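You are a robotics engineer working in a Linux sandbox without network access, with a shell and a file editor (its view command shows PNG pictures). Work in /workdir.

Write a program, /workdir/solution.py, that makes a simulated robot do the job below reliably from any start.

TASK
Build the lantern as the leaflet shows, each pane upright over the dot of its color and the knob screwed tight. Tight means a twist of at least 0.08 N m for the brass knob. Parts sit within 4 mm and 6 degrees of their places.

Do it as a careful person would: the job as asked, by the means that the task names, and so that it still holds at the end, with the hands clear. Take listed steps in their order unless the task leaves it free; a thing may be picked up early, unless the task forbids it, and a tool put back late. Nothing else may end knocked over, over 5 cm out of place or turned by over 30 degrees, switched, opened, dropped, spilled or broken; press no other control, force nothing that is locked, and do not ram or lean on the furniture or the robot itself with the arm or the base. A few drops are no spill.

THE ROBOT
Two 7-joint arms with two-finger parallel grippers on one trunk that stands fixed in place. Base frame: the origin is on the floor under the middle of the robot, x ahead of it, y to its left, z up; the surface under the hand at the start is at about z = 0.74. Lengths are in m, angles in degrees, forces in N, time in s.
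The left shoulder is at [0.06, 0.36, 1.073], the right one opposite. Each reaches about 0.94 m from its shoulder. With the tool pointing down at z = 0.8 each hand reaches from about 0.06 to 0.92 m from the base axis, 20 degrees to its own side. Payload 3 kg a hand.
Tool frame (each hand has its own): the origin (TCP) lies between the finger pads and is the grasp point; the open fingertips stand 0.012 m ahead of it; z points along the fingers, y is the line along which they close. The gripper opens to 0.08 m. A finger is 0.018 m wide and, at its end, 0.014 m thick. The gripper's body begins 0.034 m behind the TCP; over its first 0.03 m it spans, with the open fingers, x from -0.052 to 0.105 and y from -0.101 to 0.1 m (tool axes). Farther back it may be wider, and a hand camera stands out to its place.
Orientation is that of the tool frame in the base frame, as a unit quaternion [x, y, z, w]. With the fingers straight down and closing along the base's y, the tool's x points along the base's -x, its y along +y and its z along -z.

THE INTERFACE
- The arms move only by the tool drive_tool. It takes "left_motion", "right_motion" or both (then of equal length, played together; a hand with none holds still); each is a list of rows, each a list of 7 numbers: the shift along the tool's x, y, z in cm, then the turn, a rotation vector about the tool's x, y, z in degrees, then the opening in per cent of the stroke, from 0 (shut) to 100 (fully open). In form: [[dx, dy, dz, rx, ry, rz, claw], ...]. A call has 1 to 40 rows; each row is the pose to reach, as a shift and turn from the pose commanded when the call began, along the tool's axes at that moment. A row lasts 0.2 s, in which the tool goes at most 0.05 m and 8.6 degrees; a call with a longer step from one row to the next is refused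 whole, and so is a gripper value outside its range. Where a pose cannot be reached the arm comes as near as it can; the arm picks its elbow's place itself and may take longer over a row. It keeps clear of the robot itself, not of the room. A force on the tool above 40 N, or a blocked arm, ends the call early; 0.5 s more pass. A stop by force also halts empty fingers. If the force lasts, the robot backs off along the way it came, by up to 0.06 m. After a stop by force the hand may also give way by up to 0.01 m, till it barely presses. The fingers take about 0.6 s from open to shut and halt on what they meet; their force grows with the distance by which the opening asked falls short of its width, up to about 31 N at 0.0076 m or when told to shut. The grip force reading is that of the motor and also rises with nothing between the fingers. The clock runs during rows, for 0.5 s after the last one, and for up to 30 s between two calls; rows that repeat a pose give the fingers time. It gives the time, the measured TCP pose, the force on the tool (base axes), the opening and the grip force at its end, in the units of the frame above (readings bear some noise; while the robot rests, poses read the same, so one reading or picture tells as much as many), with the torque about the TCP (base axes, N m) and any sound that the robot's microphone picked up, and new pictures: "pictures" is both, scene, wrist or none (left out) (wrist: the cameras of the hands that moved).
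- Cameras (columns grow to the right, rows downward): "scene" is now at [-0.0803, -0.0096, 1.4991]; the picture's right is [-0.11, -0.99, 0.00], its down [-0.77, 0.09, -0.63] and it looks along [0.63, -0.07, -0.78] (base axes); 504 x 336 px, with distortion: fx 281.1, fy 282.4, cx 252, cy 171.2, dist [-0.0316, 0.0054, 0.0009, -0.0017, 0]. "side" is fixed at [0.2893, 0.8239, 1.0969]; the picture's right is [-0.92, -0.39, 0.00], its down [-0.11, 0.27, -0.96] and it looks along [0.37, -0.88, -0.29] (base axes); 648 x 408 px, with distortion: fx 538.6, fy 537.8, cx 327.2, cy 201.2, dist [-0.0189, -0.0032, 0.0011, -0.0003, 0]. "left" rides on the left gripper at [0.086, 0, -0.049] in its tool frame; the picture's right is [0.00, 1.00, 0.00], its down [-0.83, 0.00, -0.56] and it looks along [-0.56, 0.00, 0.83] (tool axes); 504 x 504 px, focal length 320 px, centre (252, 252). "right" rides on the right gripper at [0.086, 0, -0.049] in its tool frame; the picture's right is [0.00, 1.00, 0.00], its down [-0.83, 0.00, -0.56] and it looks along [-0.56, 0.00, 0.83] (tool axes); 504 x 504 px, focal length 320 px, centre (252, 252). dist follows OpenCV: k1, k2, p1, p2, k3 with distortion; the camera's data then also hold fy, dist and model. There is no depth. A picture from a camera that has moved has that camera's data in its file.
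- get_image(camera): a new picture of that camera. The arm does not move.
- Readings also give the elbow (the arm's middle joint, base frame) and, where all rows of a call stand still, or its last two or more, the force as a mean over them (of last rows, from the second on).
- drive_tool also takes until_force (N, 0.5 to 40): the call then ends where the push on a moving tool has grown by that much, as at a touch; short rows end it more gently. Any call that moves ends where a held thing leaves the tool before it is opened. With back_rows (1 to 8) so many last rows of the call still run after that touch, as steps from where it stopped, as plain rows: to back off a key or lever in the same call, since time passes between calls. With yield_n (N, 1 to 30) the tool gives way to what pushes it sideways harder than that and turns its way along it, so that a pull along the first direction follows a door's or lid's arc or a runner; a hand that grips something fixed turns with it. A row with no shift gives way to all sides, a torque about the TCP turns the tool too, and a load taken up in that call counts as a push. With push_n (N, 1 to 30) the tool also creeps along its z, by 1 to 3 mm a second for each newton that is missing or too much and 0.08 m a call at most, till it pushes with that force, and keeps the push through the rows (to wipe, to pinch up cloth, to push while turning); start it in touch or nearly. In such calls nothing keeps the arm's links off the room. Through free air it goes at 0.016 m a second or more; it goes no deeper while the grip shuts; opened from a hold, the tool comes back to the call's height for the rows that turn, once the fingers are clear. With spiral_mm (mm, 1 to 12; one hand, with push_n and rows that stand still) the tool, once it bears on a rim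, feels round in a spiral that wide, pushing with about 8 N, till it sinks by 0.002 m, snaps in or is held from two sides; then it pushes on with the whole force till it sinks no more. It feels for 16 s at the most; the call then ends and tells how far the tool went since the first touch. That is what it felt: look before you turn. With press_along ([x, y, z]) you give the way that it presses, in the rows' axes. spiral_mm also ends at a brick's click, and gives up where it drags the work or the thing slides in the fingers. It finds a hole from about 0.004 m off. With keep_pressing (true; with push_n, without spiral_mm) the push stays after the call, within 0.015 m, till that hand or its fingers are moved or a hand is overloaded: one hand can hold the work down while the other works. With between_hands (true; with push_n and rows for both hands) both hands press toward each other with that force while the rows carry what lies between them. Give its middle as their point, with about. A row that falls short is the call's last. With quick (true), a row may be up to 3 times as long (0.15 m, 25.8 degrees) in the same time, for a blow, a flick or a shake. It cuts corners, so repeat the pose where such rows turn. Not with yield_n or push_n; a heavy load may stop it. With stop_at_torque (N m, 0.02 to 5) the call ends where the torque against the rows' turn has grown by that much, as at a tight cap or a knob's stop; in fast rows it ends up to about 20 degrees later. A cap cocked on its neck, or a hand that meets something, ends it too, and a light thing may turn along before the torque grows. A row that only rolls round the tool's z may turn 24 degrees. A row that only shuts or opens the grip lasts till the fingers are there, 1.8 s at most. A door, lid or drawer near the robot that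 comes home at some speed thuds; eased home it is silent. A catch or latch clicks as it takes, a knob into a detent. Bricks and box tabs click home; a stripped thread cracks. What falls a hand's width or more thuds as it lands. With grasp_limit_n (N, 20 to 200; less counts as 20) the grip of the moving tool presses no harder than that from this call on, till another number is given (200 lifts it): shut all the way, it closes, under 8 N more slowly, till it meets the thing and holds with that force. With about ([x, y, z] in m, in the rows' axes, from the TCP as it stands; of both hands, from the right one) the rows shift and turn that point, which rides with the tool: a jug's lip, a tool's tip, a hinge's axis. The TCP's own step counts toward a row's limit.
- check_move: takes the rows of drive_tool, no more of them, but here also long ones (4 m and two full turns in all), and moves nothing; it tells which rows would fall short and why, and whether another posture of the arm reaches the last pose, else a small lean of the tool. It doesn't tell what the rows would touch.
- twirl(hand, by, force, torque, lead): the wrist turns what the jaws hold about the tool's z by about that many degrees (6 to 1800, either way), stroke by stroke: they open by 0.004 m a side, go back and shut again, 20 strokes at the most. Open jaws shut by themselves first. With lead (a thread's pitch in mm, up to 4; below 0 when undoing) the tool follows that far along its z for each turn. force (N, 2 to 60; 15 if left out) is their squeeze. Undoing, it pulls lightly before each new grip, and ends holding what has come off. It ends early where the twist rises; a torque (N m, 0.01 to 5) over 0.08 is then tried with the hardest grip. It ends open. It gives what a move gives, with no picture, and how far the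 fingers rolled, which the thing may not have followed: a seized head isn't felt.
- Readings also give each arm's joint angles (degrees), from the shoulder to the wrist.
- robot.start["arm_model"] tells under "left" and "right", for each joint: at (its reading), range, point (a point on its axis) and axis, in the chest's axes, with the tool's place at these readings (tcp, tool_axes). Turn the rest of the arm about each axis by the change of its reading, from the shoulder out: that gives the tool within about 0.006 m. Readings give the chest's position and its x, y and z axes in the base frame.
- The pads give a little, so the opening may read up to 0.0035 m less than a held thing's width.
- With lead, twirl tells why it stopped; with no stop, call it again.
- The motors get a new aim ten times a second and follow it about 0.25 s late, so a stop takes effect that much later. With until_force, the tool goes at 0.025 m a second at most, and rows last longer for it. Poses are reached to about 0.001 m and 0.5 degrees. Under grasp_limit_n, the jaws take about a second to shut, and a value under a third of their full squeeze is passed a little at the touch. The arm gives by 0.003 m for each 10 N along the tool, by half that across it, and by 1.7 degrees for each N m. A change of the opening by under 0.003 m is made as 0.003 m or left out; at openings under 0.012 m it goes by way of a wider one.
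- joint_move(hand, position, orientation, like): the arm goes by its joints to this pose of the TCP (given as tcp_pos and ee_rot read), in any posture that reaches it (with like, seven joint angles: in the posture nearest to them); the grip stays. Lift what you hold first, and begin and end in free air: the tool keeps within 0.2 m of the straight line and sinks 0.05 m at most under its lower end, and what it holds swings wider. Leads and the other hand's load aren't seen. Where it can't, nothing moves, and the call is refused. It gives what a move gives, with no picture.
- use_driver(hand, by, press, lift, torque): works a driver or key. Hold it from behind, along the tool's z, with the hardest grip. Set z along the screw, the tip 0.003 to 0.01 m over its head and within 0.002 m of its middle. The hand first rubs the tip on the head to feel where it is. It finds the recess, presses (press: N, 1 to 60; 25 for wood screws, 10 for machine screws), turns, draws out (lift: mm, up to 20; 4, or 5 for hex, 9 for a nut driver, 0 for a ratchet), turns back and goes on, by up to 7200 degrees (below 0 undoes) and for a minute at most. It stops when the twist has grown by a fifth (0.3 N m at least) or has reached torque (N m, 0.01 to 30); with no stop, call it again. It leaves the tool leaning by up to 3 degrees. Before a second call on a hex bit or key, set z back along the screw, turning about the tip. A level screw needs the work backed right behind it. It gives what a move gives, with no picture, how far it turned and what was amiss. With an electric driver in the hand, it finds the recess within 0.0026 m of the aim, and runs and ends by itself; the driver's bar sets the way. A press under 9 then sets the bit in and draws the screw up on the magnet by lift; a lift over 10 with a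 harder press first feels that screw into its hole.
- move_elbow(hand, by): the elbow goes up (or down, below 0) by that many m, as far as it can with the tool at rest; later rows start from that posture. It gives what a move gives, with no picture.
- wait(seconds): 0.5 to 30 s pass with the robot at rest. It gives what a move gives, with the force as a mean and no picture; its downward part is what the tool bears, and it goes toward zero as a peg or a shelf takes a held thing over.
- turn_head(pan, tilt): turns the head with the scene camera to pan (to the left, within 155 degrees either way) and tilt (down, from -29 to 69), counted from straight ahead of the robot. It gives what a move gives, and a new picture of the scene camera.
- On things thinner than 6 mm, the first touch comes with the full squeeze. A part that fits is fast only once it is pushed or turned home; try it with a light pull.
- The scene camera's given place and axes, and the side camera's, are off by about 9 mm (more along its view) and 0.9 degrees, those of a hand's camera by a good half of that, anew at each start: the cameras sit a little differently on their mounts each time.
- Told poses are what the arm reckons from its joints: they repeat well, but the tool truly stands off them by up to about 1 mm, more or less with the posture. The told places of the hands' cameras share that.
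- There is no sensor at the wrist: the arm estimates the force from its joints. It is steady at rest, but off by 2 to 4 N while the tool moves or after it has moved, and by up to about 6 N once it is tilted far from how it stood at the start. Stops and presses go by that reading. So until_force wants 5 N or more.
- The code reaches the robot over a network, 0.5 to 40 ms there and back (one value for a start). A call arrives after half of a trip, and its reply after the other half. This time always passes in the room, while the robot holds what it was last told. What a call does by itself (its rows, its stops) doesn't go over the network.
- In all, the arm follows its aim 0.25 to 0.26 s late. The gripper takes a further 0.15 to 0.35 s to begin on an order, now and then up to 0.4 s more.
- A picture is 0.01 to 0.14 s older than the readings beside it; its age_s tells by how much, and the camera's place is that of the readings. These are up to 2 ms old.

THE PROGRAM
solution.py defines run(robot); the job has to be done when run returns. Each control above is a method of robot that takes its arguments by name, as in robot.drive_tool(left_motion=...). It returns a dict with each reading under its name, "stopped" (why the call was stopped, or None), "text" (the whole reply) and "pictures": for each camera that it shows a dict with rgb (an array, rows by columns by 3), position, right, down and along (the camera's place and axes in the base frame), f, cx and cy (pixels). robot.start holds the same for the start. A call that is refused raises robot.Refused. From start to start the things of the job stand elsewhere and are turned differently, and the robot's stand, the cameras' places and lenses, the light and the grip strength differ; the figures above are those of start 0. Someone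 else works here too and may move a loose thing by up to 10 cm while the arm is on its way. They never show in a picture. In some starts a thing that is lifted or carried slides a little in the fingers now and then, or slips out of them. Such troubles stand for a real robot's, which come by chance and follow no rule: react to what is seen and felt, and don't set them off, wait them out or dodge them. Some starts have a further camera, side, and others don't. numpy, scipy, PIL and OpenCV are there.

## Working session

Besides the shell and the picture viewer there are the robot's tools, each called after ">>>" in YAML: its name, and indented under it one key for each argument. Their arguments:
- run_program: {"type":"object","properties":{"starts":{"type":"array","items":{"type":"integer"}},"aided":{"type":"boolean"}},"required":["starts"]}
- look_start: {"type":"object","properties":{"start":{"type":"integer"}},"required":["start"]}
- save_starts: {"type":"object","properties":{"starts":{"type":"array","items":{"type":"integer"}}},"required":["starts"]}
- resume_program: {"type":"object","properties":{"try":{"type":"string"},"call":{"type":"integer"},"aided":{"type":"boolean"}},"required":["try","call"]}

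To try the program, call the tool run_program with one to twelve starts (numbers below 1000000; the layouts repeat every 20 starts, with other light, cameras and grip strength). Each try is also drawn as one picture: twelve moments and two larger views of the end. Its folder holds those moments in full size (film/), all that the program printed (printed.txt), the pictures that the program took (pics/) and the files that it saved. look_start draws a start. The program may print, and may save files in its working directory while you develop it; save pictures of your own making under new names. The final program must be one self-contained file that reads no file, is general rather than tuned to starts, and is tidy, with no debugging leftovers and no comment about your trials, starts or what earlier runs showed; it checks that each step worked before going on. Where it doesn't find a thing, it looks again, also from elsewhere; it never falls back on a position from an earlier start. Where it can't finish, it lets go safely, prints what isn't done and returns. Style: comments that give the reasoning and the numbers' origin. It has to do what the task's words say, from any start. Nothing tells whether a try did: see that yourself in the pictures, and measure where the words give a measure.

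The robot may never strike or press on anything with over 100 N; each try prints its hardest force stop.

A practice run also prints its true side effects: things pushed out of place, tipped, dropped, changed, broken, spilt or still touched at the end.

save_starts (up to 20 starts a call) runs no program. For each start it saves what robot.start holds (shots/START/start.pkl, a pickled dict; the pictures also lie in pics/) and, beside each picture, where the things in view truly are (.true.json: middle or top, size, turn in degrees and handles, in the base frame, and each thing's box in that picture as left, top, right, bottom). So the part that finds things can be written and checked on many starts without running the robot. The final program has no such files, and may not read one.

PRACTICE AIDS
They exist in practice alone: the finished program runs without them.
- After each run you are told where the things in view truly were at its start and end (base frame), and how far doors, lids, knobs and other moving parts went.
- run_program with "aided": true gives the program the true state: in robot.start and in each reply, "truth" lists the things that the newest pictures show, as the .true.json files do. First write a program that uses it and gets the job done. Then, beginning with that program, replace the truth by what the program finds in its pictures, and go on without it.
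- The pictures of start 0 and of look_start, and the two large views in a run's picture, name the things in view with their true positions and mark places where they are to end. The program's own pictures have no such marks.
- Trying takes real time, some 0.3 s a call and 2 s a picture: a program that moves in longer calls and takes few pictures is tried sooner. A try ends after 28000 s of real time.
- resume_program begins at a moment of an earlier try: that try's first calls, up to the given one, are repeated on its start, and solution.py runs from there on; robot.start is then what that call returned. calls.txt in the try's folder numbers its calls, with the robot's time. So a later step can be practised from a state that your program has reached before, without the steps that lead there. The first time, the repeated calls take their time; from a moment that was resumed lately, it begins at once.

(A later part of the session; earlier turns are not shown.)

```bash
cd /workdir; cat dev/s1_geometry.py; cat dev/s3_arm.py
```

```text
import itertools

import cv2
import numpy as np
from scipy.optimize import least_squares
from scipy.spatial import ConvexHull, KDTree
from scipy.spatial.transform import Rotation

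MM = 0.001
DEG = np.pi / 180
TABLE = 0.74                        # height of the table top, from the task


# ----------------------------------------------------------------------------------------------
# Poses are 4 x 4 matrices; a yaw is in degrees about the vertical.
# ----------------------------------------------------------------------------------------------

def nudge(x=0.0, y=0.0, z=0.0, rx=0.0, ry=0.0, rz=0.0):
    """The pose with this shift (m) and this rotation vector (rad)."""
    pose = np.eye(4)
    pose[:3, :3] = Rotation.from_rotvec([rx, ry, rz]).as_matrix()
    pose[:3, 3] = x, y, z
    return pose


def upright(x=0.0, y=0.0, z=0.0, yaw=0.0):
    return nudge(x, y, z, rz=yaw * DEG)


def inverse(pose):
    return np.linalg.inv(pose)


def between(a, b):
    """The six numbers of the nudge, in a's axes, that leads from a to b."""
    step = inverse(a) @ b
    return np.r_[step[:3, 3], Rotation.from_matrix(step[:3, :3]).as_rotvec()]


def apply(pose, points):
    return np.asarray(points, float) @ pose[:3, :3].T + pose[:3, 3]


def yaw_of(pose):
    return np.arctan2(pose[1, 0], pose[0, 0]) / DEG


def tilt_of(pose):
    """The angle (degrees) between the pose's z axis and straight up."""
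    return np.arccos(np.clip(pose[2, 2], -1, 1)) / DEG


def wrap(angle, period=360.0):
    return (angle + period / 2) % period - period / 2


def best_of(offers):
    """Of tuples that begin with a score, the one with the highest."""
    return max(offers, key=lambda offer: offer[0], default=(-np.inf, None))


def unit(v):
    return v / (np.linalg.norm(v, axis=-1, keepdims=True) + 1e-12)


# ----------------------------------------------------------------------------------------------
# Models of the parts. Sizes are in mm, measured from calibrated close-ups; the origin of each
# lies in the middle of its underside.
# ----------------------------------------------------------------------------------------------

UP = np.array([0.0, 0.0, 1.0])


def square(z, hx, hy=None, x=0.0, y=0.0):
    hy = hx if hy is None else hy
    return np.array([[x + hx, y - hy, z], [x + hx, y + hy, z], [x - hx, y + hy, z], [x - hx, y - hy, z]])


def bevelled(hx, hy, height, bevel):
    """The rings of a box with all its edges bevelled."""
    def ring(z, inset):
        corners = square(z, hx - inset, hy - inset)
        return np.array([corner + unit(corners[(i + k) % 4] - corner) * bevel for i, corner in enumerate(corners) for k in (-1, 1)])

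    return ring(0, bevel), ring(bevel, 0), ring(height - bevel, 0), ring(height, bevel)


def circle(z, r, x=0.0, y=0.0, n=36):
    a = np.arange(n) * 2 * np.pi / n
    return np.stack([x + r * np.cos(a), y + r * np.sin(a), np.full(n, z)], 1)


class Shape:
    """What a camera can see of a part: points along its edges, points on its skin, and the convex
    solids that hide whatever lies behind them."""

    def __init__(self, spacing):
        self.spacing = spacing
        self.edges = np.zeros((0, 14))      # point, direction, the two faces' normals, is a crease, weight
        self.skin = np.zeros((0, 6))        # point, normal
        self.solids = []                    # planes (normal, offset) of each convex solid
        self.corners = np.zeros((0, 3))

    @property
    def middle(self):
        return (self.corners.min(0) + self.corners.max(0)) / 2

    @property
    def points(self):
        return np.vstack([self.edges[::2, :3], self.skin[:, :3], self.corners])

    def line(self, a, b, normal, other=None, crease=True, arc=False):
        """The points of a straight edge share their error, so a long edge must not outvote the
        short ones at its ends: each weighs about the same. An arc is a small piece of a ring."""
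        a, b = np.asarray(a, float), np.asarray(b, float)
        if np.linalg.norm(b - a) < 2.5 and not arc:
            return
        n = max(1 if arc else 3, int(np.linalg.norm(b - a) / self.spacing))
        points = (a + (b - a) * ((np.arange(n) + 0.5) / n)[:, None]) * MM
        rest = np.r_[unit(b - a), normal, normal if other is None else other, crease, (1.0 if arc else 3.0 * n ** 0.33) / n]
        self.edges = np.vstack([self.edges, np.hstack([points, np.tile(rest, (n, 1))])])

    def mark(self, ring, normal=UP):
        """A closed outline on a face: a hole's rim or a painted dot."""
        for a, b in zip(ring, np.roll(ring, -1, 0)):
            self.line(a, b, normal, arc=len(ring) > 4)

    def solid(self, *rings):
        points = np.vstack(rings) * MM
        self.solids.append(np.unique(ConvexHull(points).equations.round(6), axis=0))
        self.corners = np.vstack([self.corners, points])

    def patch(self, quad, normal):
        a, b, c, d = quad
        steps = [(np.arange(n) + 0.5) / n for n in
                 (max(1, int(np.linalg.norm(p - a) / (3 * self.spacing))) for p in (b, d))]
        points = [(a + (b - a) * s) * (1 - t) + (d + (c - d) * s) * t for s in steps[0] for t in steps[1]]
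        self.skin = np.vstack([self.skin, np.hstack([np.array(points) * MM, np.tile(normal, (len(points), 1))])])

    def loft(self, *rings, top=True, sharp=True):
        """A convex solid through these level rings, from the bottom up. Rounded sides, and edges
        that are not sharp, show truly only where they turn away from the camera."""
        self.solid(*rings)
        n = len(rings[0])
        sides = [unit(np.cross(np.roll(lo, -1, 0) - lo, hi - lo)) for lo, hi in zip(rings, rings[1:])]
        faces = [np.tile(-UP, (n, 1))] + sides + [np.tile(UP, (n, 1))]
        for k, ring in enumerate(rings):
            for i in range(n):
                j = (i + 1) % n
                if faces[k][i] @ faces[k + 1][i] < 0.999:
                    self.line(ring[i], ring[j], faces[k][i], faces[k + 1][i], sharp, arc=n > 8)
                if k < len(sides):
                    self.line(ring[i], rings[k + 1][i], sides[k][i - 1], sides[k][i], crease=n == 4)
                    self.patch([ring[i], ring[j], rings[k + 1][j], rings[k + 1][i]], sides[k][i])
        if top:
            self.patch(rings[-1][::n // 4], UP)
        return self


SOCKET = 46.0           # the posts' sockets, from the base's middle along each of its axes
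DOT = 59.5              # the coloured dots, likewise
BASE_TOP, POST_TOP, PANE_TOP, FRAME_TOP = 24.0, 125.0, 98.0, 18.0
SIDES = np.array([[1, 0], [0, 1], [-1, 0], [0, -1]])


def base_shape():
    shape = Shape(3.0).loft(*bevelled(68, 68, BASE_TOP, 1.0), sharp=False)
    shape.mark(circle(BASE_TOP, 23.4))
    for x, y in SIDES:
        shape.mark(square(BASE_TOP, 9.1, x=SOCKET * (x - y), y=SOCKET * (x + y)))
        shape.mark(circle(BASE_TOP + 0.4, 5.5, DOT * x, DOT * y, n=16))
    return shape


def frame_shape():
    shape = Shape(3.0)
    outer, inner = square(0, 64), square(0, 33)
    lid = FRAME_TOP * UP
    for i, out in enumerate(np.c_[SIDES, np.zeros(4)]):
        j, before = (i + 1) % 4, np.cross(out, UP)
        rail = np.array([outer[i], outer[j], inner[j], inner[i]])
        shape.solid(rail, rail + lid)
        shape.patch(rail + lid, UP)
        shape.line(outer[i], outer[i] + lid, out, before)
        for ring, normal in ((outer, out), (inner, -out)):
            shape.line(ring[i], ring[j], normal, -UP)
            shape.line(ring[i] + lid, ring[j] + lid, normal, UP)
    return shape


def post_shape():
    """Chamfered at both ends; grooves 4 wide and 5 deep run down its +x and +y faces."""
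    shape = Shape(2.0).loft(square(0, 7), square(3, 9), square(122, 9), square(POST_TOP, 7))
    for out, across in ((np.eye(3)[0], np.eye(3)[1]), (np.eye(3)[1], np.eye(3)[0])):
        floor = 4 * out + POST_TOP * UP
        shape.line(floor - 2 * across, floor + 2 * across, UP)
        for lip in (2 * across, -2 * across):
            shape.line(9 * out + lip + 3 * UP, 9 * out + lip + 122 * UP, out)
            shape.line(floor + lip, floor + lip + 3 * out, UP)
    return shape


def pane_shape():
    """It spans its x axis. The two lower corners are clipped, and a printed bar marks the top."""
    shape = Shape(1.5).loft(square(0, 38.5, 1.5), square(4, 41, 1.5), square(PANE_TOP, 41, 1.5))
    for face in (1, -1):
        shape.mark(square(1.6 * face, 35, 3, y=92.2)[:, [0, 2, 1]], [0, face, 0])
    return shape


def roof_shape():
    """A chamfered spigot that drops into the frame, the pyramid, the chimney and the stud."""
    shape = Shape(2.5).loft(square(8, 50), square(10, 50), square(33, 18), top=False)
    shape.loft(square(33, 15), square(52.5, 15))
    shape.solid(square(0, 30), square(8, 32.5))
    return shape.loft(circle(52.5, 2.9, n=16), circle(61, 2.9, n=16), circle(62, 2.1, n=16), top=False, sharp=False)


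def cup_shape():
    """The rim is chamfered inside. The floor and twelve staves leave the view into it open."""
    shape = Shape(2.0).loft(circle(0, 21.6), circle(1.4, 23), circle(20, 23.1), sharp=False)
    shape.edges[shape.edges[:, 2] > 19.9 * MM, 12] = 1
    shape.mark(circle(0, 21.6), -UP)
    shape.mark(circle(20, 21))
    shape.mark(circle(4, 20))
    throat = circle(18, 20)
    for a, b in zip(throat, np.roll(throat, -1, 0)):
        shape.line(a, b, -unit((a + b) * [1, 1, 0]), arc=True)
    shape.solids = []
    shape.solid(circle(0, 21.6), circle(1.4, 23), circle(4, 23))
    for i in range(12):
        shape.solid(*(circle(z, r, n=12)[[i - 1, i]] for z in (3, 19) for r in (20.8, 23)))
    return shape


def light_shape():
    """Only the flame tells its top from its bottom. It has another colour, so it gets no skin."""
    shape = Shape(2.0).loft(*(circle(z, r, n=12) for z, r in ((27.2, 2.3), (32, 4.3), (40, 3.1), (46.5, 0.6))), sharp=False)
    shape.skin = shape.skin[:0]
    return shape.loft(circle(0, 17.5), circle(1.5, 19), circle(26.2, 19), circle(27.2, 18), sharp=False)


def knob_shape():
    """A neck, a fluted head and a smooth dome."""
    shape = Shape(2.0).loft(circle(0, 9.8), circle(12, 6.6), top=False, sharp=False)
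    shape.loft(circle(12, 10.1), circle(15.1, 13.2), circle(25.1, 13.2), circle(28, 10.8), circle(30, 7.5), circle(31.3, 3.8), sharp=False)
    shape.edges[np.abs(shape.edges[:, 2] - 25.1 * MM) < 0.01 * MM, 12] = 1
    return shape


def block_shape(hx, hy, height):
    return Shape(3.0).loft(*bevelled(hx, hy, height, 1.0), sharp=False)


def leaflet_shape():
    """A board of 420 x 300 that leans back by 30 degrees; its origin lies under its front edge."""
    foot, head = square(3, 2, 210, x=1), square(264, 2, 210, x=152)
    shape, normal = Shape(6.0), np.array([-np.cos(30 * DEG), 0, 0.5])
    face = np.array([foot[2], foot[3], head[3], head[2]])
    shape.solid(foot, head, square(0, 2, 210, x=193))
    shape.mark(face, normal)
    shape.patch(face, normal)
    return shape


def table_shape():
    """Only its near edge, which runs along its y axis."""
    shape = Shape(10.0)
    shape.line([0, -550, 0], [0, 550, 0], UP)
    return shape


def finger_shape(width):
    """Both fingers in the tool's axes, a millimetre too large, so that their outline is never
    taken for an edge of a part."""
    shape, gap = Shape(3.0), width / MM / 2 + 0.3
    for side in (1, -1):
        shape.solid(square(13, 10, 7.6, y=side * (gap + 7.6)), square(-45, 13, 17, y=side * (gap + 17)))
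    return shape


class Thing:
    def __init__(self, name, shape, colours=(), pose=None):
        self.name, self.shape, self.colours = name, shape, colours
        self.pose = upright(z=TABLE) if pose is None else pose

    @property
    def at(self):
        return self.pose[:3, 3]

    @property
    def middle(self):
        """Its pose, with the origin moved to its middle."""
        return self.pose @ nudge(*self.shape.middle)

    @property
    def corners(self):
        return apply(self.pose, self.shape.corners)

    @property
    def top(self):
        return self.corners[:, 2].max()

    @property
    def level(self):
        """A level pose under its middle: the axes in which it slides and turns on the table."""
        return upright(*self.middle[:2, 3], TABLE)

    def contains(self, point):
        local = apply(inverse(self.pose), point)
        return any((planes[:, :3] @ local + planes[:, 3] < 0).all() for planes in self.shape.solids)


def points_of(things):
    return np.vstack([apply(thing.pose, thing.shape.points) for thing in things])


# ----------------------------------------------------------------------------------------------
# Moving
# ----------------------------------------------------------------------------------------------

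# About where a hand's camera is, in the tool's axes (from the task): good for aiming it.
CAMERA = nudge(0.086, 0, -0.049) @ nudge(ry=-34 * DEG) @ nudge(rz=90 * DEG)

# The arm takes up its aim in whole millimetres and half degrees, along and about the base's axes.
NOTCH = np.repeat([1 * MM, 0.5 * DEG], 3)


def hand_pose(x=0.0, y=0.0, z=0.0, yaw=0.0, pitch=0.0):
    """The tool pointing down. At yaw 0 its camera is on the robot's side and looks ahead; a
    positive pitch tips the fingers away from the camera's side."""
    return upright(x, y, z, yaw) @ nudge(ry=(180 - pitch) * DEG)


def raised(pose, by):
    return nudge(z=by) @ pose


def at_height(pose, z):
    return raised(pose, z - pose[2, 3])


def clearance(pose, opening, points):
    """The least distance between these points and the hand, taken as boxes in the tool's axes that
    reach up without end, so that it holds for the way down too."""
    gap = opening / 2 / MM
    boxes = np.array([  # x from, x to, y from, y to, z of the underside; from the task's figures
        [-9, 9, gap, gap + 14, 12], [-9, 9, -gap - 14, -gap, 12],           # fingertips
        [-12, 12, gap, gap + 27, -10], [-12, 12, -gap - 27, -gap, -10],     # fingers
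        [-34, 34, -104, 104, -34], [-52, 52, -104, 104, -60],               # body
        [0, 110, -25, 25, -34], [-90, 110, -104, 104, -135]]) * MM          # camera, wrist
    x, y, z = apply(inverse(pose), points).T[:, :, None]
    outside = np.stack([np.maximum(boxes[:, 0] - x, x - boxes[:, 1]), np.maximum(boxes[:, 2] - y, y - boxes[:, 3]), z - boxes[:, 4]])
    return (np.linalg.norm(outside.clip(0), axis=0) + outside.max(0).clip(max=0)).min()


def underside(pose):
    """The height of the hand's lowest point: a corner of the fingertips, body, wrist or camera."""
    corners = [[x, y * side, z] for side in (1, -1) for x, y, z in
               ((9, 30, 12), (-9, 30, 12), (34, 104, -34), (-34, 104, -34), (-52, 40, -60), (-90, 40, -135), (110, 25, -34))]
    return apply(pose, np.array(corners) * MM)[:, 2].min()


def lean_of(pose):
    """The angle (degrees) between the fingers and straight down."""
    return 180 - tilt_of(pose)


class Routes:
    """The ways in which a part can be slid over the table from where it lies, in steps of 8 mm or
    10 degrees. A step costs far more where the part would scrape along another thing, and somewhat
    more near tall things, where the hand has little room."""

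    def __init__(self, part, others, edge):
        self.origin = part.level
        body = apply(inverse(self.origin), points_of([part]))
        taken = cv2.dilate(footprints(others), np.ones((5, 5)))
        tall = cv2.GaussianBlur(footprints([thing for thing in others if thing.top > TABLE + 0.04]), (0, 0), 0.05 / CELL)
        toll = np.array([1 + 500 * mean_under(taken, body, yaw).clip(0) + 40 * tall for yaw in range(0, 360, 10)])
        toll[:, PLAN[..., 0] < edge + 14 * MM] = 1e4
        toll, self.cost = toll[:, ::2, ::2], np.full(toll[:, ::2, ::2].shape, np.inf, np.float32)
        self.cost[self.cell(self.origin)] = 0
        for _ in range(140):
            for axis, way in itertools.product(range(3), (1, -1)):
                np.minimum(self.cost, np.roll(self.cost, way, axis) + toll, out=self.cost)

    def cell(self, level):
        return (round(yaw_of(level) / 10) % 36, *np.round((level[:2, 3] - PLAN[0, 0]) / (2 * CELL)).astype(int))

    def toward(self, goal, steps):
        """The part's level pose after so many steps of the cheapest way to this one."""
        cells = [self.cell(goal)]
        while self.cost[cells[-1]] > 0:
            around = (cells[-1] + np.vstack([np.eye(3), -np.eye(3)]).astype(int)) % self.cost.shape
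            cells.append(tuple(around[np.argmin(self.cost[tuple(around.T)])]))
        if len(cells) <= steps + 1:
            return goal
        turn, i, j = cells[-1 - steps]
        return upright(*PLAN[2 * i, 2 * j], TABLE, 10 * turn)


class Slipped(Exception):
    """The held part has left the fingers."""


class Arm:
    def __init__(self, robot, name):
        self.robot, self.name = robot, name
        self.side = 1 if name == "left" else -1
        self.shoulder = np.array([0.06, 0.36 * self.side, 1.073])
        self.camera = Camera()
        self.claw = 100.0           # the opening last asked for, in per cent
        self.held = None            # the part between the fingers ...
        self.hold = None            # ... its pose in the tool's axes ...
        self.least_width = 0.0      # ... and the opening under which it must be gone
        self.offset = np.zeros(3)   # what is to be added to the tool's reading
        self.pairs = []             # the tool's reading and the camera's told place, at each look
        self.note(robot.start)
        self.easy_joints = self.joints
        self.home = hand_pose(0.42, 0.42 * self.side, 1.12)     # out of the other arm's way

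    def note(self, reply):
        self.reading = nudge(*reply[self.name + "_tcp_pos"])
        self.reading[:3, :3] = Rotation.from_quat(reply[self.name + "_ee_rot"]).as_matrix()
        self.pose = nudge(*self.offset) @ self.reading
        self.width, self.joints = reply[self.name + "_grip_width"], reply[self.name + "_joint angles"]
        if self.held:
            self.held.pose = self.pose @ self.hold
            if "left the tool" in (reply["stopped"] or "") or self.width < self.least_width:
                raise Slipped
        return reply

    def learn_offset(self, picture):
        """The tool's reading is shifted against the told places of its camera, by which all things
        are found. As the hand turns, that shift stays (1 mm or so) while the camera's place on the
        hand (3 mm or so off the task's figure) turns along: least squares tell them apart."""
        self.pairs.append((self.reading, picture["position"]))
        rows = [np.c_[np.eye(3), tool[:3, :3]] for tool, _ in self.pairs] + [np.diag(0.15 / np.repeat([1.0, 3.0], 3))]
        misses = [place - (tool @ CAMERA)[:3, 3] for tool, place in self.pairs] + [np.zeros(6)]
        self.offset = np.linalg.lstsq(np.vstack(rows), np.concatenate(misses), rcond=None)[0][:3]

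    def middle_yaw(self, pose):
        """The yaw at which the last joint is in the middle of its range, with the tool there."""
        x, y = pose[:2, 3] - self.shoulder[:2]
        return np.arctan2(y, x) / DEG - 45 * self.side

    def roll(self, pose):
        """The last joint's angle for this pose; its range is 164 degrees either way."""
        return wrap(np.arctan2(-pose[0, 1], pose[1, 1]) / DEG - self.middle_yaw(pose))

    def spare_reach(self, pose):
        """By the arm's model the wrist lies 0.207 m behind the TCP and 0.088 m aside, toward the
        shoulder, and gets 0.719 m from the shoulder with the elbow at its straightest."""
        out = apply(pose, [0, 0, -0.207]) - self.shoulder
        along = out @ pose[:3, 2]
        return 0.719 - np.hypot(along, np.sqrt(out @ out - along ** 2) - 0.088)

    def within_reach(self, pose):
        """The pose, drawn toward the shoulder if need be: good enough to take a picture from."""
        inward = unit(self.shoulder[:2] - pose[:2, 3])
        while self.spare_reach(pose) < 15 * MM:
            pose = nudge(*inward * 5 * MM) @ pose
        return pose

    def path(self, start, end, shares):
        """Poses along the straight line. The yaw goes the way round that the last joint allows."""
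        yaws = [self.middle_yaw(pose) + self.roll(pose) for pose in (start, end)]
        first, last = (upright(yaw=-yaw) @ nudge(*-pose[:3, 3]) @ pose for yaw, pose in zip(yaws, (start, end)))
        return [upright(*(start[:3, 3] * (1 - s) + end[:3, 3] * s), yaws[0] * (1 - s) + yaws[1] * s)
                @ first @ nudge(*between(first, last) * s) for s in shares]

    def rows(self, origin, poses):
        return {self.name + "_motion": [[*(between(origin, pose) * np.repeat([100, 1 / DEG], 3)).tolist(), self.claw] for pose in poses]}

    def can_pass(self, *poses):
        """Whether the robot reckons that the arm gets from here through these poses."""
        steps = [step for a, b in zip([self.pose, *poses], poses) for step in self.path(a, b, (0.25, 0.5, 0.75, 1))]
        try:
            return "would fall short" not in self.robot.check_move(**self.rows(self.pose, steps))["text"]
        except self.robot.Refused:
            return False

    def drive(self, poses, **options):
        """Go through these poses. Gives the reason if the robot stopped short."""
        for k in range(0, len(poses), 20):      # 20 rows turn by under 180 degrees
            rows = self.rows(poses[k - 1] if k else self.pose, poses[k:k + 20])
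            stopped = self.note(self.robot.drive_tool(**rows, **options))["stopped"]
            if stopped:
                return stopped
        return None

    def notched(self, target, extra=((0,) * 6,)):
        """Poses near the target, one for each extra step, that lie whole notches from this one.
        The arm makes such a step truly; any other it rounds in a way that cannot be foreseen."""
        here, turned = nudge(*self.pose[:3, 3]), nudge(*-self.pose[:3, 3]) @ self.pose
        step = np.round(between(here, target @ inverse(turned)) / NOTCH) * NOTCH
        return [here @ nudge(*(step + more)) @ turned for more in extra]

    def move(self, target):
        """A straight move that starts and ends softly. Its fastest row is 1.5 times its mean one,
        and a row may go 0.05 m and 8.6 degrees."""
        target = self.notched(target)[0]
        probe = self.path(self.pose, target, [0, 0.1])
        step = between(*probe) * 10
        count = int(max(np.linalg.norm(step[:3]) / 0.028, np.linalg.norm(step[3:]) / DEG / 5.2)) + 2
        shares = np.arange(1, count + 1) / count
        return self.drive(self.path(self.pose, target, shares ** 2 * (3 - 2 * shares)))

    def feel(self, target, step=2 * MM, force=7.0):
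        """A slow move that ends at a touch; says whether it did. The force reading is up to 4 N off."""
        target = self.notched(target)[0]
        count = int(np.linalg.norm(target[:3, 3] - self.pose[:3, 3]) / step) + 1
        return bool(self.drive(self.path(self.pose, target, np.arange(1, count + 1) / count), until_force=force))

    def go_by_joints(self, pose, like):
        try:
            self.note(self.robot.joint_move(hand=self.name, position=(pose[:3, 3] - self.offset).tolist(), like=like,
                                            orientation=Rotation.from_matrix(pose[:3, :3]).as_quat().tolist()))
        except self.robot.Refused:
            pass

    def aim_here(self):
        """Up to half a notch of an earlier order may still be open, and be made good as a whole one
        at any time. An order for the very pose that the tool has clears it."""
        self.go_by_joints(self.pose, self.joints)

    def unwind(self):
        """Leaning moves can wind the arm into a joint's limit. High over the table, it may swing
        back to a posture like its first. Says whether it is home then."""
        self.move(at_height(self.pose, self.home[2, 3]))
        if self.pose[2, 3] > 1.0:
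            self.go_by_joints(self.home, self.easy_joints)
        return self.is_at(self.home)

    def is_at(self, pose, notches=4):
        return (np.abs(between(pose, self.pose)) < notches * NOTCH).all()

    def set_fingers(self, opening):
        self.claw = float(np.clip(opening / 0.08 * 100, 0, 100))
        self.drive([self.pose] * 3)

    def twirl(self, **options):
        """Turn what is held, stroke by stroke. That ends with the fingers open."""
        self.held = None
        reply = self.note(self.robot.twirl(hand=self.name, **options))
        self.claw = min(100.0, self.width / 0.08 * 100)
        return reply

    def look(self):
        """A picture, once the arm has settled."""
        settled = self.note(self.robot.wait(seconds=0.5))
        picture = self.robot.get_image(camera=self.name)["pictures"][self.name]
        self.learn_offset(picture)
        self.note(settled)
        view = View(picture, self.camera, self.pose, self.width)
        if self.camera.grey is None:
            view.learn_grey()
        return view
```

```bash
cd /workdir; cat dev/l3.py; cat dev/lab.sh; cat dev/lablib.py; cat dev/build.sh; cat dev/dbg.py; cat dev/ed.py
```

```text
def _LAB(robot):
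    j=Job(robot); _restore(j); j.roof.cores=j.roof.cores[:1]
    cen=lambda z,t:[upright(z=z*MM,yaw=y) for y in t]
    j.review(j.roof)
    for k in range(3):
        j.tip_back(j.roof)
        if tilt_of(j.roof.pose)<90: break
#!/bin/bash
# lab.sh labfile [state.pkl]: program + debug hooks + a lab routine, with a saved state embedded
cd /workdir; cat dev/s[0-9]_*.py dev/dbg.py > solution.py
[ -n "$2" ] && python -c "
import base64,pickle,sys;b=open('$2','rb').read();print('_STATE=_pk.loads(__import__(\"base64\").b64decode(%r))'%base64.b64encode(b));print('call',pickle.loads(b)['n'],file=sys.stderr)" >> solution.py
cat $1 >> solution.py
python -c "import ast;ast.parse(open('/workdir/solution.py').read())"

def flat(x,y,yaw): return upright(x,y,TABLE+1.5*MM,yaw)@nudge(ry=90*DEG)@nudge(rz=90*DEG)@nudge(z=-49*MM)   # its top points along yaw
def find_flat(j,arm,pane,x,y,r=0.015):
    views=[j.look_at(arm,[x,y,TABLE],0.22,0,-25)]
    best=(0,)
    for yaw in range(0,360,30):
        pane.pose=flat(x,y,yaw)
        search([pane],views,j.scene,grid(x=(r,3*MM),y=(r,3*MM),rz=(15*DEG,3*DEG)),1.8,level_at(pane))
        _QUIET.append(1); q=fit([pane],views,j.scene,ON_TABLE,(4,3,2,1.5),level_at(pane)); _QUIET.pop()
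        if q>best[0]: best=q,pane.pose
    pane.pose=best[1]; c=apply(pane.pose,[0,0,.049]); yaw=np.arctan2(pane.pose[1,2],pane.pose[0,2])/DEG
    print('pane %.2f'%best[0],_f(c,4),'%.1f'%yaw); return c,yaw
def F(arm): return _f(arm.reply[arm.name+'_contact_force'])+_f(arm.pose[:3,3]*1000)
def relocate(j,arm,pane,c,r=0.04):
    views=[j.look_at(arm,[c[0],c[1],TABLE],0.24,yaw,-15) for yaw in (-40,40)]
    _QUIET.append(1); q=locate_fallen(pane,views,j.scene,j.table,np.array([c[0],c[1],TABLE]),r); _QUIET.pop()
    print('pane %.2f'%q,_f(pane.middle[:3,3],4),_f(pane.pose[:3,2],3))
    return upright(*pane.at[:2],TABLE,np.arctan2(pane.pose[1,2],pane.pose[0,2])/DEG)
def in_hand(j,arm,pane,foot):
    v=arm.look(); best=(0,); _QUIET.append(1)
    for a in range(0,66,4):
        pane.pose=foot@nudge(ry=(a-90)*DEG)@nudge(rz=90*DEG)
        search([pane],[v],[],grid(x=(.004,.002),y=(.006,.002),z=(.012,.002)),1.5)
        q=fit([pane],[v],[],ASKEW,(4,3,2,1.5),pane.middle)
        if q>best[0]: best=q,pane.pose
    pane.pose=best[1]; _QUIET.pop()
    print('  q %.2f tip %.0f'%(best[0],90-tilt_of(pane.pose)),'edge in tool',_f(apply(inverse(arm.pose),apply(pane.pose,[0,0,.098]))*1000),'w',arm.width,_f(arm.reply['right_contact_force']))
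def true_hold(j,arm,pane,grip):
    v=arm.look(); best=(0,); _QUIET.append(1)
    for rx in range(-8,9,2):
      for z in (-10,0,10):
        pane.pose=arm.pose@nudge(z=z*MM,rx=rx*DEG)@inverse(grip)
        search([pane],[v],[],grid(x=(.004,.002),y=(.002,.0005),z=(.006,.002),ry=(6*DEG,2*DEG)),1.2,arm.pose)
        q=fit([pane],[v],[],ASKEW,(4,3,2,1.5),arm.pose)
        if q>best[0]: best=q,pane.pose
    pane.pose=best[1]; _QUIET.pop(); print('hold %.2f'%best[0],_six(between(np.eye(4),inverse(arm.pose)@pane.pose@grip)),arm.width)
#!/bin/bash
# build.sh [final | python settings for the debug hooks]
cd /workdir; cat dev/s[0-9]_*.py > solution.py
[ "$1" = final ] || { cat dev/dbg.py >> solution.py; echo "$1" >> solution.py; }
python -c "import ast;ast.parse(open('/workdir/solution.py').read())" && wc -l solution.py


# ---- development only: log and record
import pickle as _pk, traceback as _tb
_LOG=[]; _REC=[]; _JOB=[None]; _T=[0.0]; _EV=[]; _QUIET=[]; _TOOK=[0.0]
def _log(*a): _LOG.append('%6.1f #%d '%(_T[0],len(_REC)-1)+' '.join(str(x) for x in a))
def _ev(*a): _log('EVENT',*a); _EV.append('#%d '%(len(_REC)-1)+' '.join(str(x) for x in a))
def _f(v,n=1): return '['+' '.join('%.*f'%(n,x) for x in v)+']'
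def _six(b): return _f(b[:3]*1000)+_f(b[3:]/DEG,2)
def _wrap(owner,name,after,before=None):
    if not (name in owner if isinstance(owner,dict) else hasattr(owner,name)): return
    fn=owner[name] if isinstance(owner,dict) else getattr(owner,name)
    def w(*a,**k):
        pre=before(*a,**k) if before else None
        r=fn(*a,**k); after(r,pre,*a,**k); return r
    if isinstance(owner,dict): owner[name]=w
    else: setattr(owner,name,w)
def _snap():
    j=_JOB[0]
    if _REC and j: _REC[-1]['scene']=[(t.name,t.pose.copy()) for t in j.scene]; _REC[-1]['mount']=[a.camera.mount for a in j.arms if a.name==_REC[-1]['h']][0]
def _note(r,pre,arm,reply):
    _T[0]=reply['t']; arm.reply=reply
    snd=[l for l in reply['text'].split('\n') if 'sound' in l.lower() or 'heard' in l.lower()]
    if snd: _log('SOUND',snd)
    if 'fingers rolled' in reply: _log(' twirl',reply['fingers rolled'],reply['strokes'],reply['stopped'],_f(arm.pose[:3,3]*1000))
_note1=Arm.note
def _note2(arm,reply):
    try: return _note1(arm,reply)
    except Slipped:
        _T[0]=reply['t']; _log(reply['stopped'],reply[arm.name+'_gripper_force']); _ev('DROP',arm.held.name,'%.1fs'%(_T[0]-_TOOK[0]),_f(arm.pose[:3,3],3),'w',arm.width,'told' if reply['stopped'] else 'untold'); raise
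    finally: _note(None,None,arm,reply)
Arm.note=_note2
def _look(v,pre,arm):
    _REC.append(dict(h=arm.name,told=v.told,tool=arm.pose,f=v.f,jpg=cv2.imencode('.png',v.rgb[...,::-1].astype(np.uint8))[1],width=arm.width,grey=arm.camera.grey,mount=arm.camera.mount,
        before=[(t.name,t.pose.copy()) for t in _JOB[0].scene],held=arm.held and arm.held.name,t=_T[0]))
    _REC[-1]['open']=True
def _predrive(arm,*a,**k):
    if _REC and _REC[-1].pop('open',False): _snap()
_wrap(Arm,'look',_look,_predrive)
def _drive(r,pre,arm,poses,**k):
    e=between(poses[-1],arm.pose)
    if r or np.abs(e[:3]).max()>.0035 or k: _log(' ',arm.name,'feel' if k else 'MOVE',(r or '').split('; the comm')[0].replace('the force on the tool changed by as much as was asked','touch')[:150],'err',_six(e),'F',arm.reply[arm.name+'_contact_force'],'w',arm.width,
        ('%s z %.1f'%(arm.held.name,(arm.held.at[2]-_JOB[0].base.at[2])*1000)) if arm.held else '')
    if r and not k and 'left the tool' not in r: _ev('STOP',r[:120])
_wrap(Arm,'drive',_drive,_predrive)
_wrap(Arm,'aim_here',lambda r,p,arm:np.abs(between(p,arm.pose)/[1,1,1,5,5,5]).max()>.0008 and _ev('aim_here moved',_six(between(p,arm.pose))),lambda arm:(_predrive(arm),arm.pose)[1])
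_wrap(Arm,'set_fingers',lambda r,p,arm,o:(_log('  fingers',o,arm.width,arm.reply[arm.name+'_gripper_force']),_TOOK.__setitem__(0,_T[0])) if o==0 else None)
_wrap(globals(),'fit',lambda r,p,th,*a,**k:_log('    fit',th[0].name,len(th),'%.2f'%r,_six(between(p,th[0].pose))) if not _QUIET else None,lambda th,*a,**k:th[0].pose)
_wrap(globals(),'locate',lambda r,p,th,*a,**k:(_QUIET.pop(),_log('  locate',th[0].name,'%.2f'%r,_f(th[0].at,3),'%.0f'%yaw_of(th[0].pose))),lambda *a,**k:_QUIET.append(1))
_wrap(globals(),'calibrate',lambda r,p,b,v,s:(_QUIET.pop(),_log('calibrate %.1f'%(r*1000),[_f(a.offset*1000,2) for a in _JOB[0].arms],_six(between(np.eye(4),v[0].camera.mount)))),lambda *a,**k:_QUIET.append(1))
_wrap(Job,'track',lambda r,p,j,g,v:_log('   track',g[0].name,r,'colour %.2f'%colour_share(g,v,j.scene),_six(between(p,g[0].pose))),lambda j,g,v:g[0].pose)
_wrap(Job,'find_again',lambda r,p,j,g:_ev('moved',p[0].name,'%.0f'%(np.linalg.norm(p[0].at-p[1])*1000)),lambda j,g:(g[0],g[0].at.copy()))
def _lies(t): return '%s at %s tilt %.0f'%(t.name,_f(t.middle[:3,3],3),tilt_of(t.pose))
_wrap(globals(),'locate_fallen',lambda r,p,t,*a,**k:(_QUIET.pop(),_log('  locate_fallen %.2f'%r,_lies(t))),lambda *a,**k:_QUIET.append(1))
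_wrap(Job,'find_fallen',lambda r,p,j,t,*a:(_ev('FOUND',_lies(t)),_dump('f%d'%(len(_REC)-1),True)))
_wrap(Job,'touch_down',lambda r,p,j,arm:_ev('set',p.name[:4],'tilt %.0f'%tilt_of(p.pose)),lambda j,arm:arm.held)
_wrap(Job,'regrip',lambda r,p,j,arm,t,s:_ev('regrip',r is not None and _f(arm.hold[:3,3]*1000)))
_wrap(Arm,'unwind',lambda r,p,arm:_ev('unwind',r,p),lambda arm:arm.joints)
_wrap(Job,'drag',lambda r,p,j,t,s:(_log('DRAGGED',_lies(t),'%.0f'%(np.arctan2(t.pose[1,2],t.pose[0,2])/DEG)),_EV.append('d')))
_wrap(Job,'tip_back',lambda r,p,j,t:_EV.append('tipped'))
_wrap(Job,'hook',lambda r,p,j,t,s:r is not None and _ev('hooked'))
_wrap(Job,'hook_plan',lambda r,p,j,t,foot,s:_log('  hook_plan',_f(foot[:2,3],3),r and (r[0].name,'%.0f'%lean_of(r[2]),r[3])))
_wrap(Job,'can_reach',lambda r,p,j,arm,*poses:r or _log('  CANNOT REACH',arm.name,[(_f(q[:3,3],3),'%.0f'%lean_of(q)) for q in poses]))
_wrap(Job,'table_edge',lambda r,p,j:p and _log('edge %.4f'%r),lambda j:j.table is None)
_wrap(Job,'is_seated',lambda r,p,j,t,seat:_log('   seated',r,_six(between(j.base.pose@seat,t.pose))) if not t.fallen or r else None)
_wrap(Job,'review',lambda r,p,j,t:_log(' review',_lies(t)))
_wrap(Job,'turn_post',lambda r,p,*a:_log('   turn_post',r))
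_wrap(Job,'take',lambda r,p,j,arm,part,grip:(_log(' took',r,_six(between(np.eye(4),grip@arm.hold)) if r else ''),r or _EV.append('notook')),lambda j,arm,part,grip:_log('TAKE',part.name,arm.name,'roll %.0f'%arm.roll(part.pose@grip),'lean %.0f/%.0f'%(lean_of(part.pose@grip),lean_of(grip)),'grip',_f(grip[:3,3]*1000),_f(part.at,3)))
def _hold(r,p,j,arm,v):
    d=between(np.eye(4),arm.hold@inverse(p)); _log('   hold %.2f'%r,_six(d),'w',arm.width)
    if np.linalg.norm(d[:3])>.0022 or np.linalg.norm(d[3:])>2.5*DEG or r<.5: _ev('slide',arm.held.name,'%.2f'%r,_f(d[[0,2]]*1000),'%.1f'%(d[4]/DEG))
_wrap(Job,'check_hold',_hold,lambda j,arm,v:arm.hold)
_wrap(Job,'goal_of',lambda r,p,j,part,seat,view=None:_log('   part off goal',_six(between(r,part.pose))) if view else None)
_wrap(Job,'put',lambda r,p,j,arm,seat:(_log if r else _ev)(' PUT',p.name,r),lambda j,arm,seat:arm.held)
_wrap(Job,'lower',lambda r,p,j,arm,goal:(_ev if abs(r)>.002 else _log)('LOWER',p,'short %.1f'%(r*1000)),lambda j,arm,goal:arm.held.name)
_wrap(Job,'__init__',lambda r,p,j,robot:_JOB.__setitem__(0,j))
class _Count:
    def __init__(s,r): s.r=r; s.n=_STATE['n'] if _STATE else 0
    def __getattr__(s,k):
        f=getattr(s.r,k)
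        if k in ('start','Refused'): return f
        def g(*a,**kw):
            s.n+=1; return f(*a,**kw)
        return g
def _things(j): return [j.base,j.leaflet,j.cup,j.light,j.frame,j.roof,j.knob,*j.posts,*j.panes,j.post_group[0],j.pane_group[0]]
def _dump(tag,quiet=False):
    j=_JOB[0]; T=_things(j); ix=lambda L:[T.index(t) for t in L]
    d=dict(n=j.robot.n,things=[{k:v for k,v in vars(t).items() if k in('name','colours','pose','seat','fallen')} for t in T],scene=ix(j.scene),groups=[ix(g) for g in j.groups],dots=j.dots,table=j.table and j.table.pose,
        active=j.active and j.active.name,arms=[dict(claw=a.claw,held=a.held and T.index(a.held),hold=a.hold,offset=a.offset,pairs=a.pairs,mount=a.camera.mount,grey=a.camera.grey) for a in j.arms])
    _pk.dump(d,open('state_%s.pkl'%tag,'wb')); (_log if quiet else _ev)('state',tag,'call',j.robot.n)
def _restore(j):
    d=_STATE; T=_things(j)
    for t,v in zip(T,d['things']): vars(t).update(v)
    j.scene=[T[i] for i in d['scene']]; j.dots=d['dots']
    if d.get('table') is not None: j.table=Thing('table',table_shape(),pose=d['table'])
    while len(j.groups)<len(d['groups']): j.groups.append([])
    for g,v in zip(j.groups,d['groups']): g[:]=[T[i] for i in v]
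    for a,v in zip(j.arms,d['arms']):
        a.claw,a.hold,a.offset,a.pairs,a.camera.mount,a.camera.grey=v['claw'],v['hold'],v['offset'],v['pairs'],v['mount'],v['grey']; a.held=None if v['held'] is None else T[v['held']]
        if a.name==d['active']: j.active=a
        a.note(j.robot.start)
_DROPS={}; _P=dict(p=0.0,salt=0,only=None,t=(1.4,5.2)); _RNG=[None]
_drive1=Arm.drive
def _inject(arm,poses,**k):
    p=arm.held
    if p is not None and p not in _DROPS:
        u,t=_RNG[0].uniform(),_RNG[0].uniform(*_P['t']); _DROPS[p]=t if u<_P['p'] and (not _P['only'] or any(n in p.name for n in _P['only'])) else None
    if p is not None and _DROPS[p] and not k:
        n=int((_DROPS[p]-(_T[0]-_TOOK[0]))/0.2)-1
        if n<len(poses):
            n=max(n,0); t=_DROPS[p]; _DROPS[p]=None; rows=arm.rows(arm.pose,poses[:n+4])
            for r in list(rows.values())[0][n:]: r[6]=(p.width+5*MM)/.08*100
            arm.held=None; _predrive(arm); arm.note(arm.robot.drive_tool(**rows)); arm.set_fingers(0); arm.held=p; p.pose=arm.pose@arm.hold
            _ev('INJECT',p.name,'%.1f'%t,_f(arm.pose[:3,3],2)); raise Slipped
    return _drive1(arm,poses,**k)
Arm.drive=_inject
_STATE=None
_LAB=None
_run=run
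def run(robot):
    robot=_Count(robot); _RNG[0]=np.random.default_rng(int(robot.start['pictures']['left']['rgb'].sum() if 'left' in robot.start['pictures'] else 0)+_P['salt'])
    try: (_LAB or _run)(robot)
    except Exception: print(_tb.format_exc()[-700:])
    print('; '.join(_EV)[:1500])
    _snap(); open('log.txt','w').write('\n'.join(_LOG)+'\n'); _pk.dump(_REC,open('rec.pkl','wb'))
def edit(p,*pairs):
    s=open('/workdir/dev/'+p).read()
    for a,b in zip(pairs[::2],pairs[1::2]):
        assert s.count(a)==1,(s.count(a),a)
        s=s.replace(a,b)
    open('/workdir/dev/'+p,'w').write(s)
```

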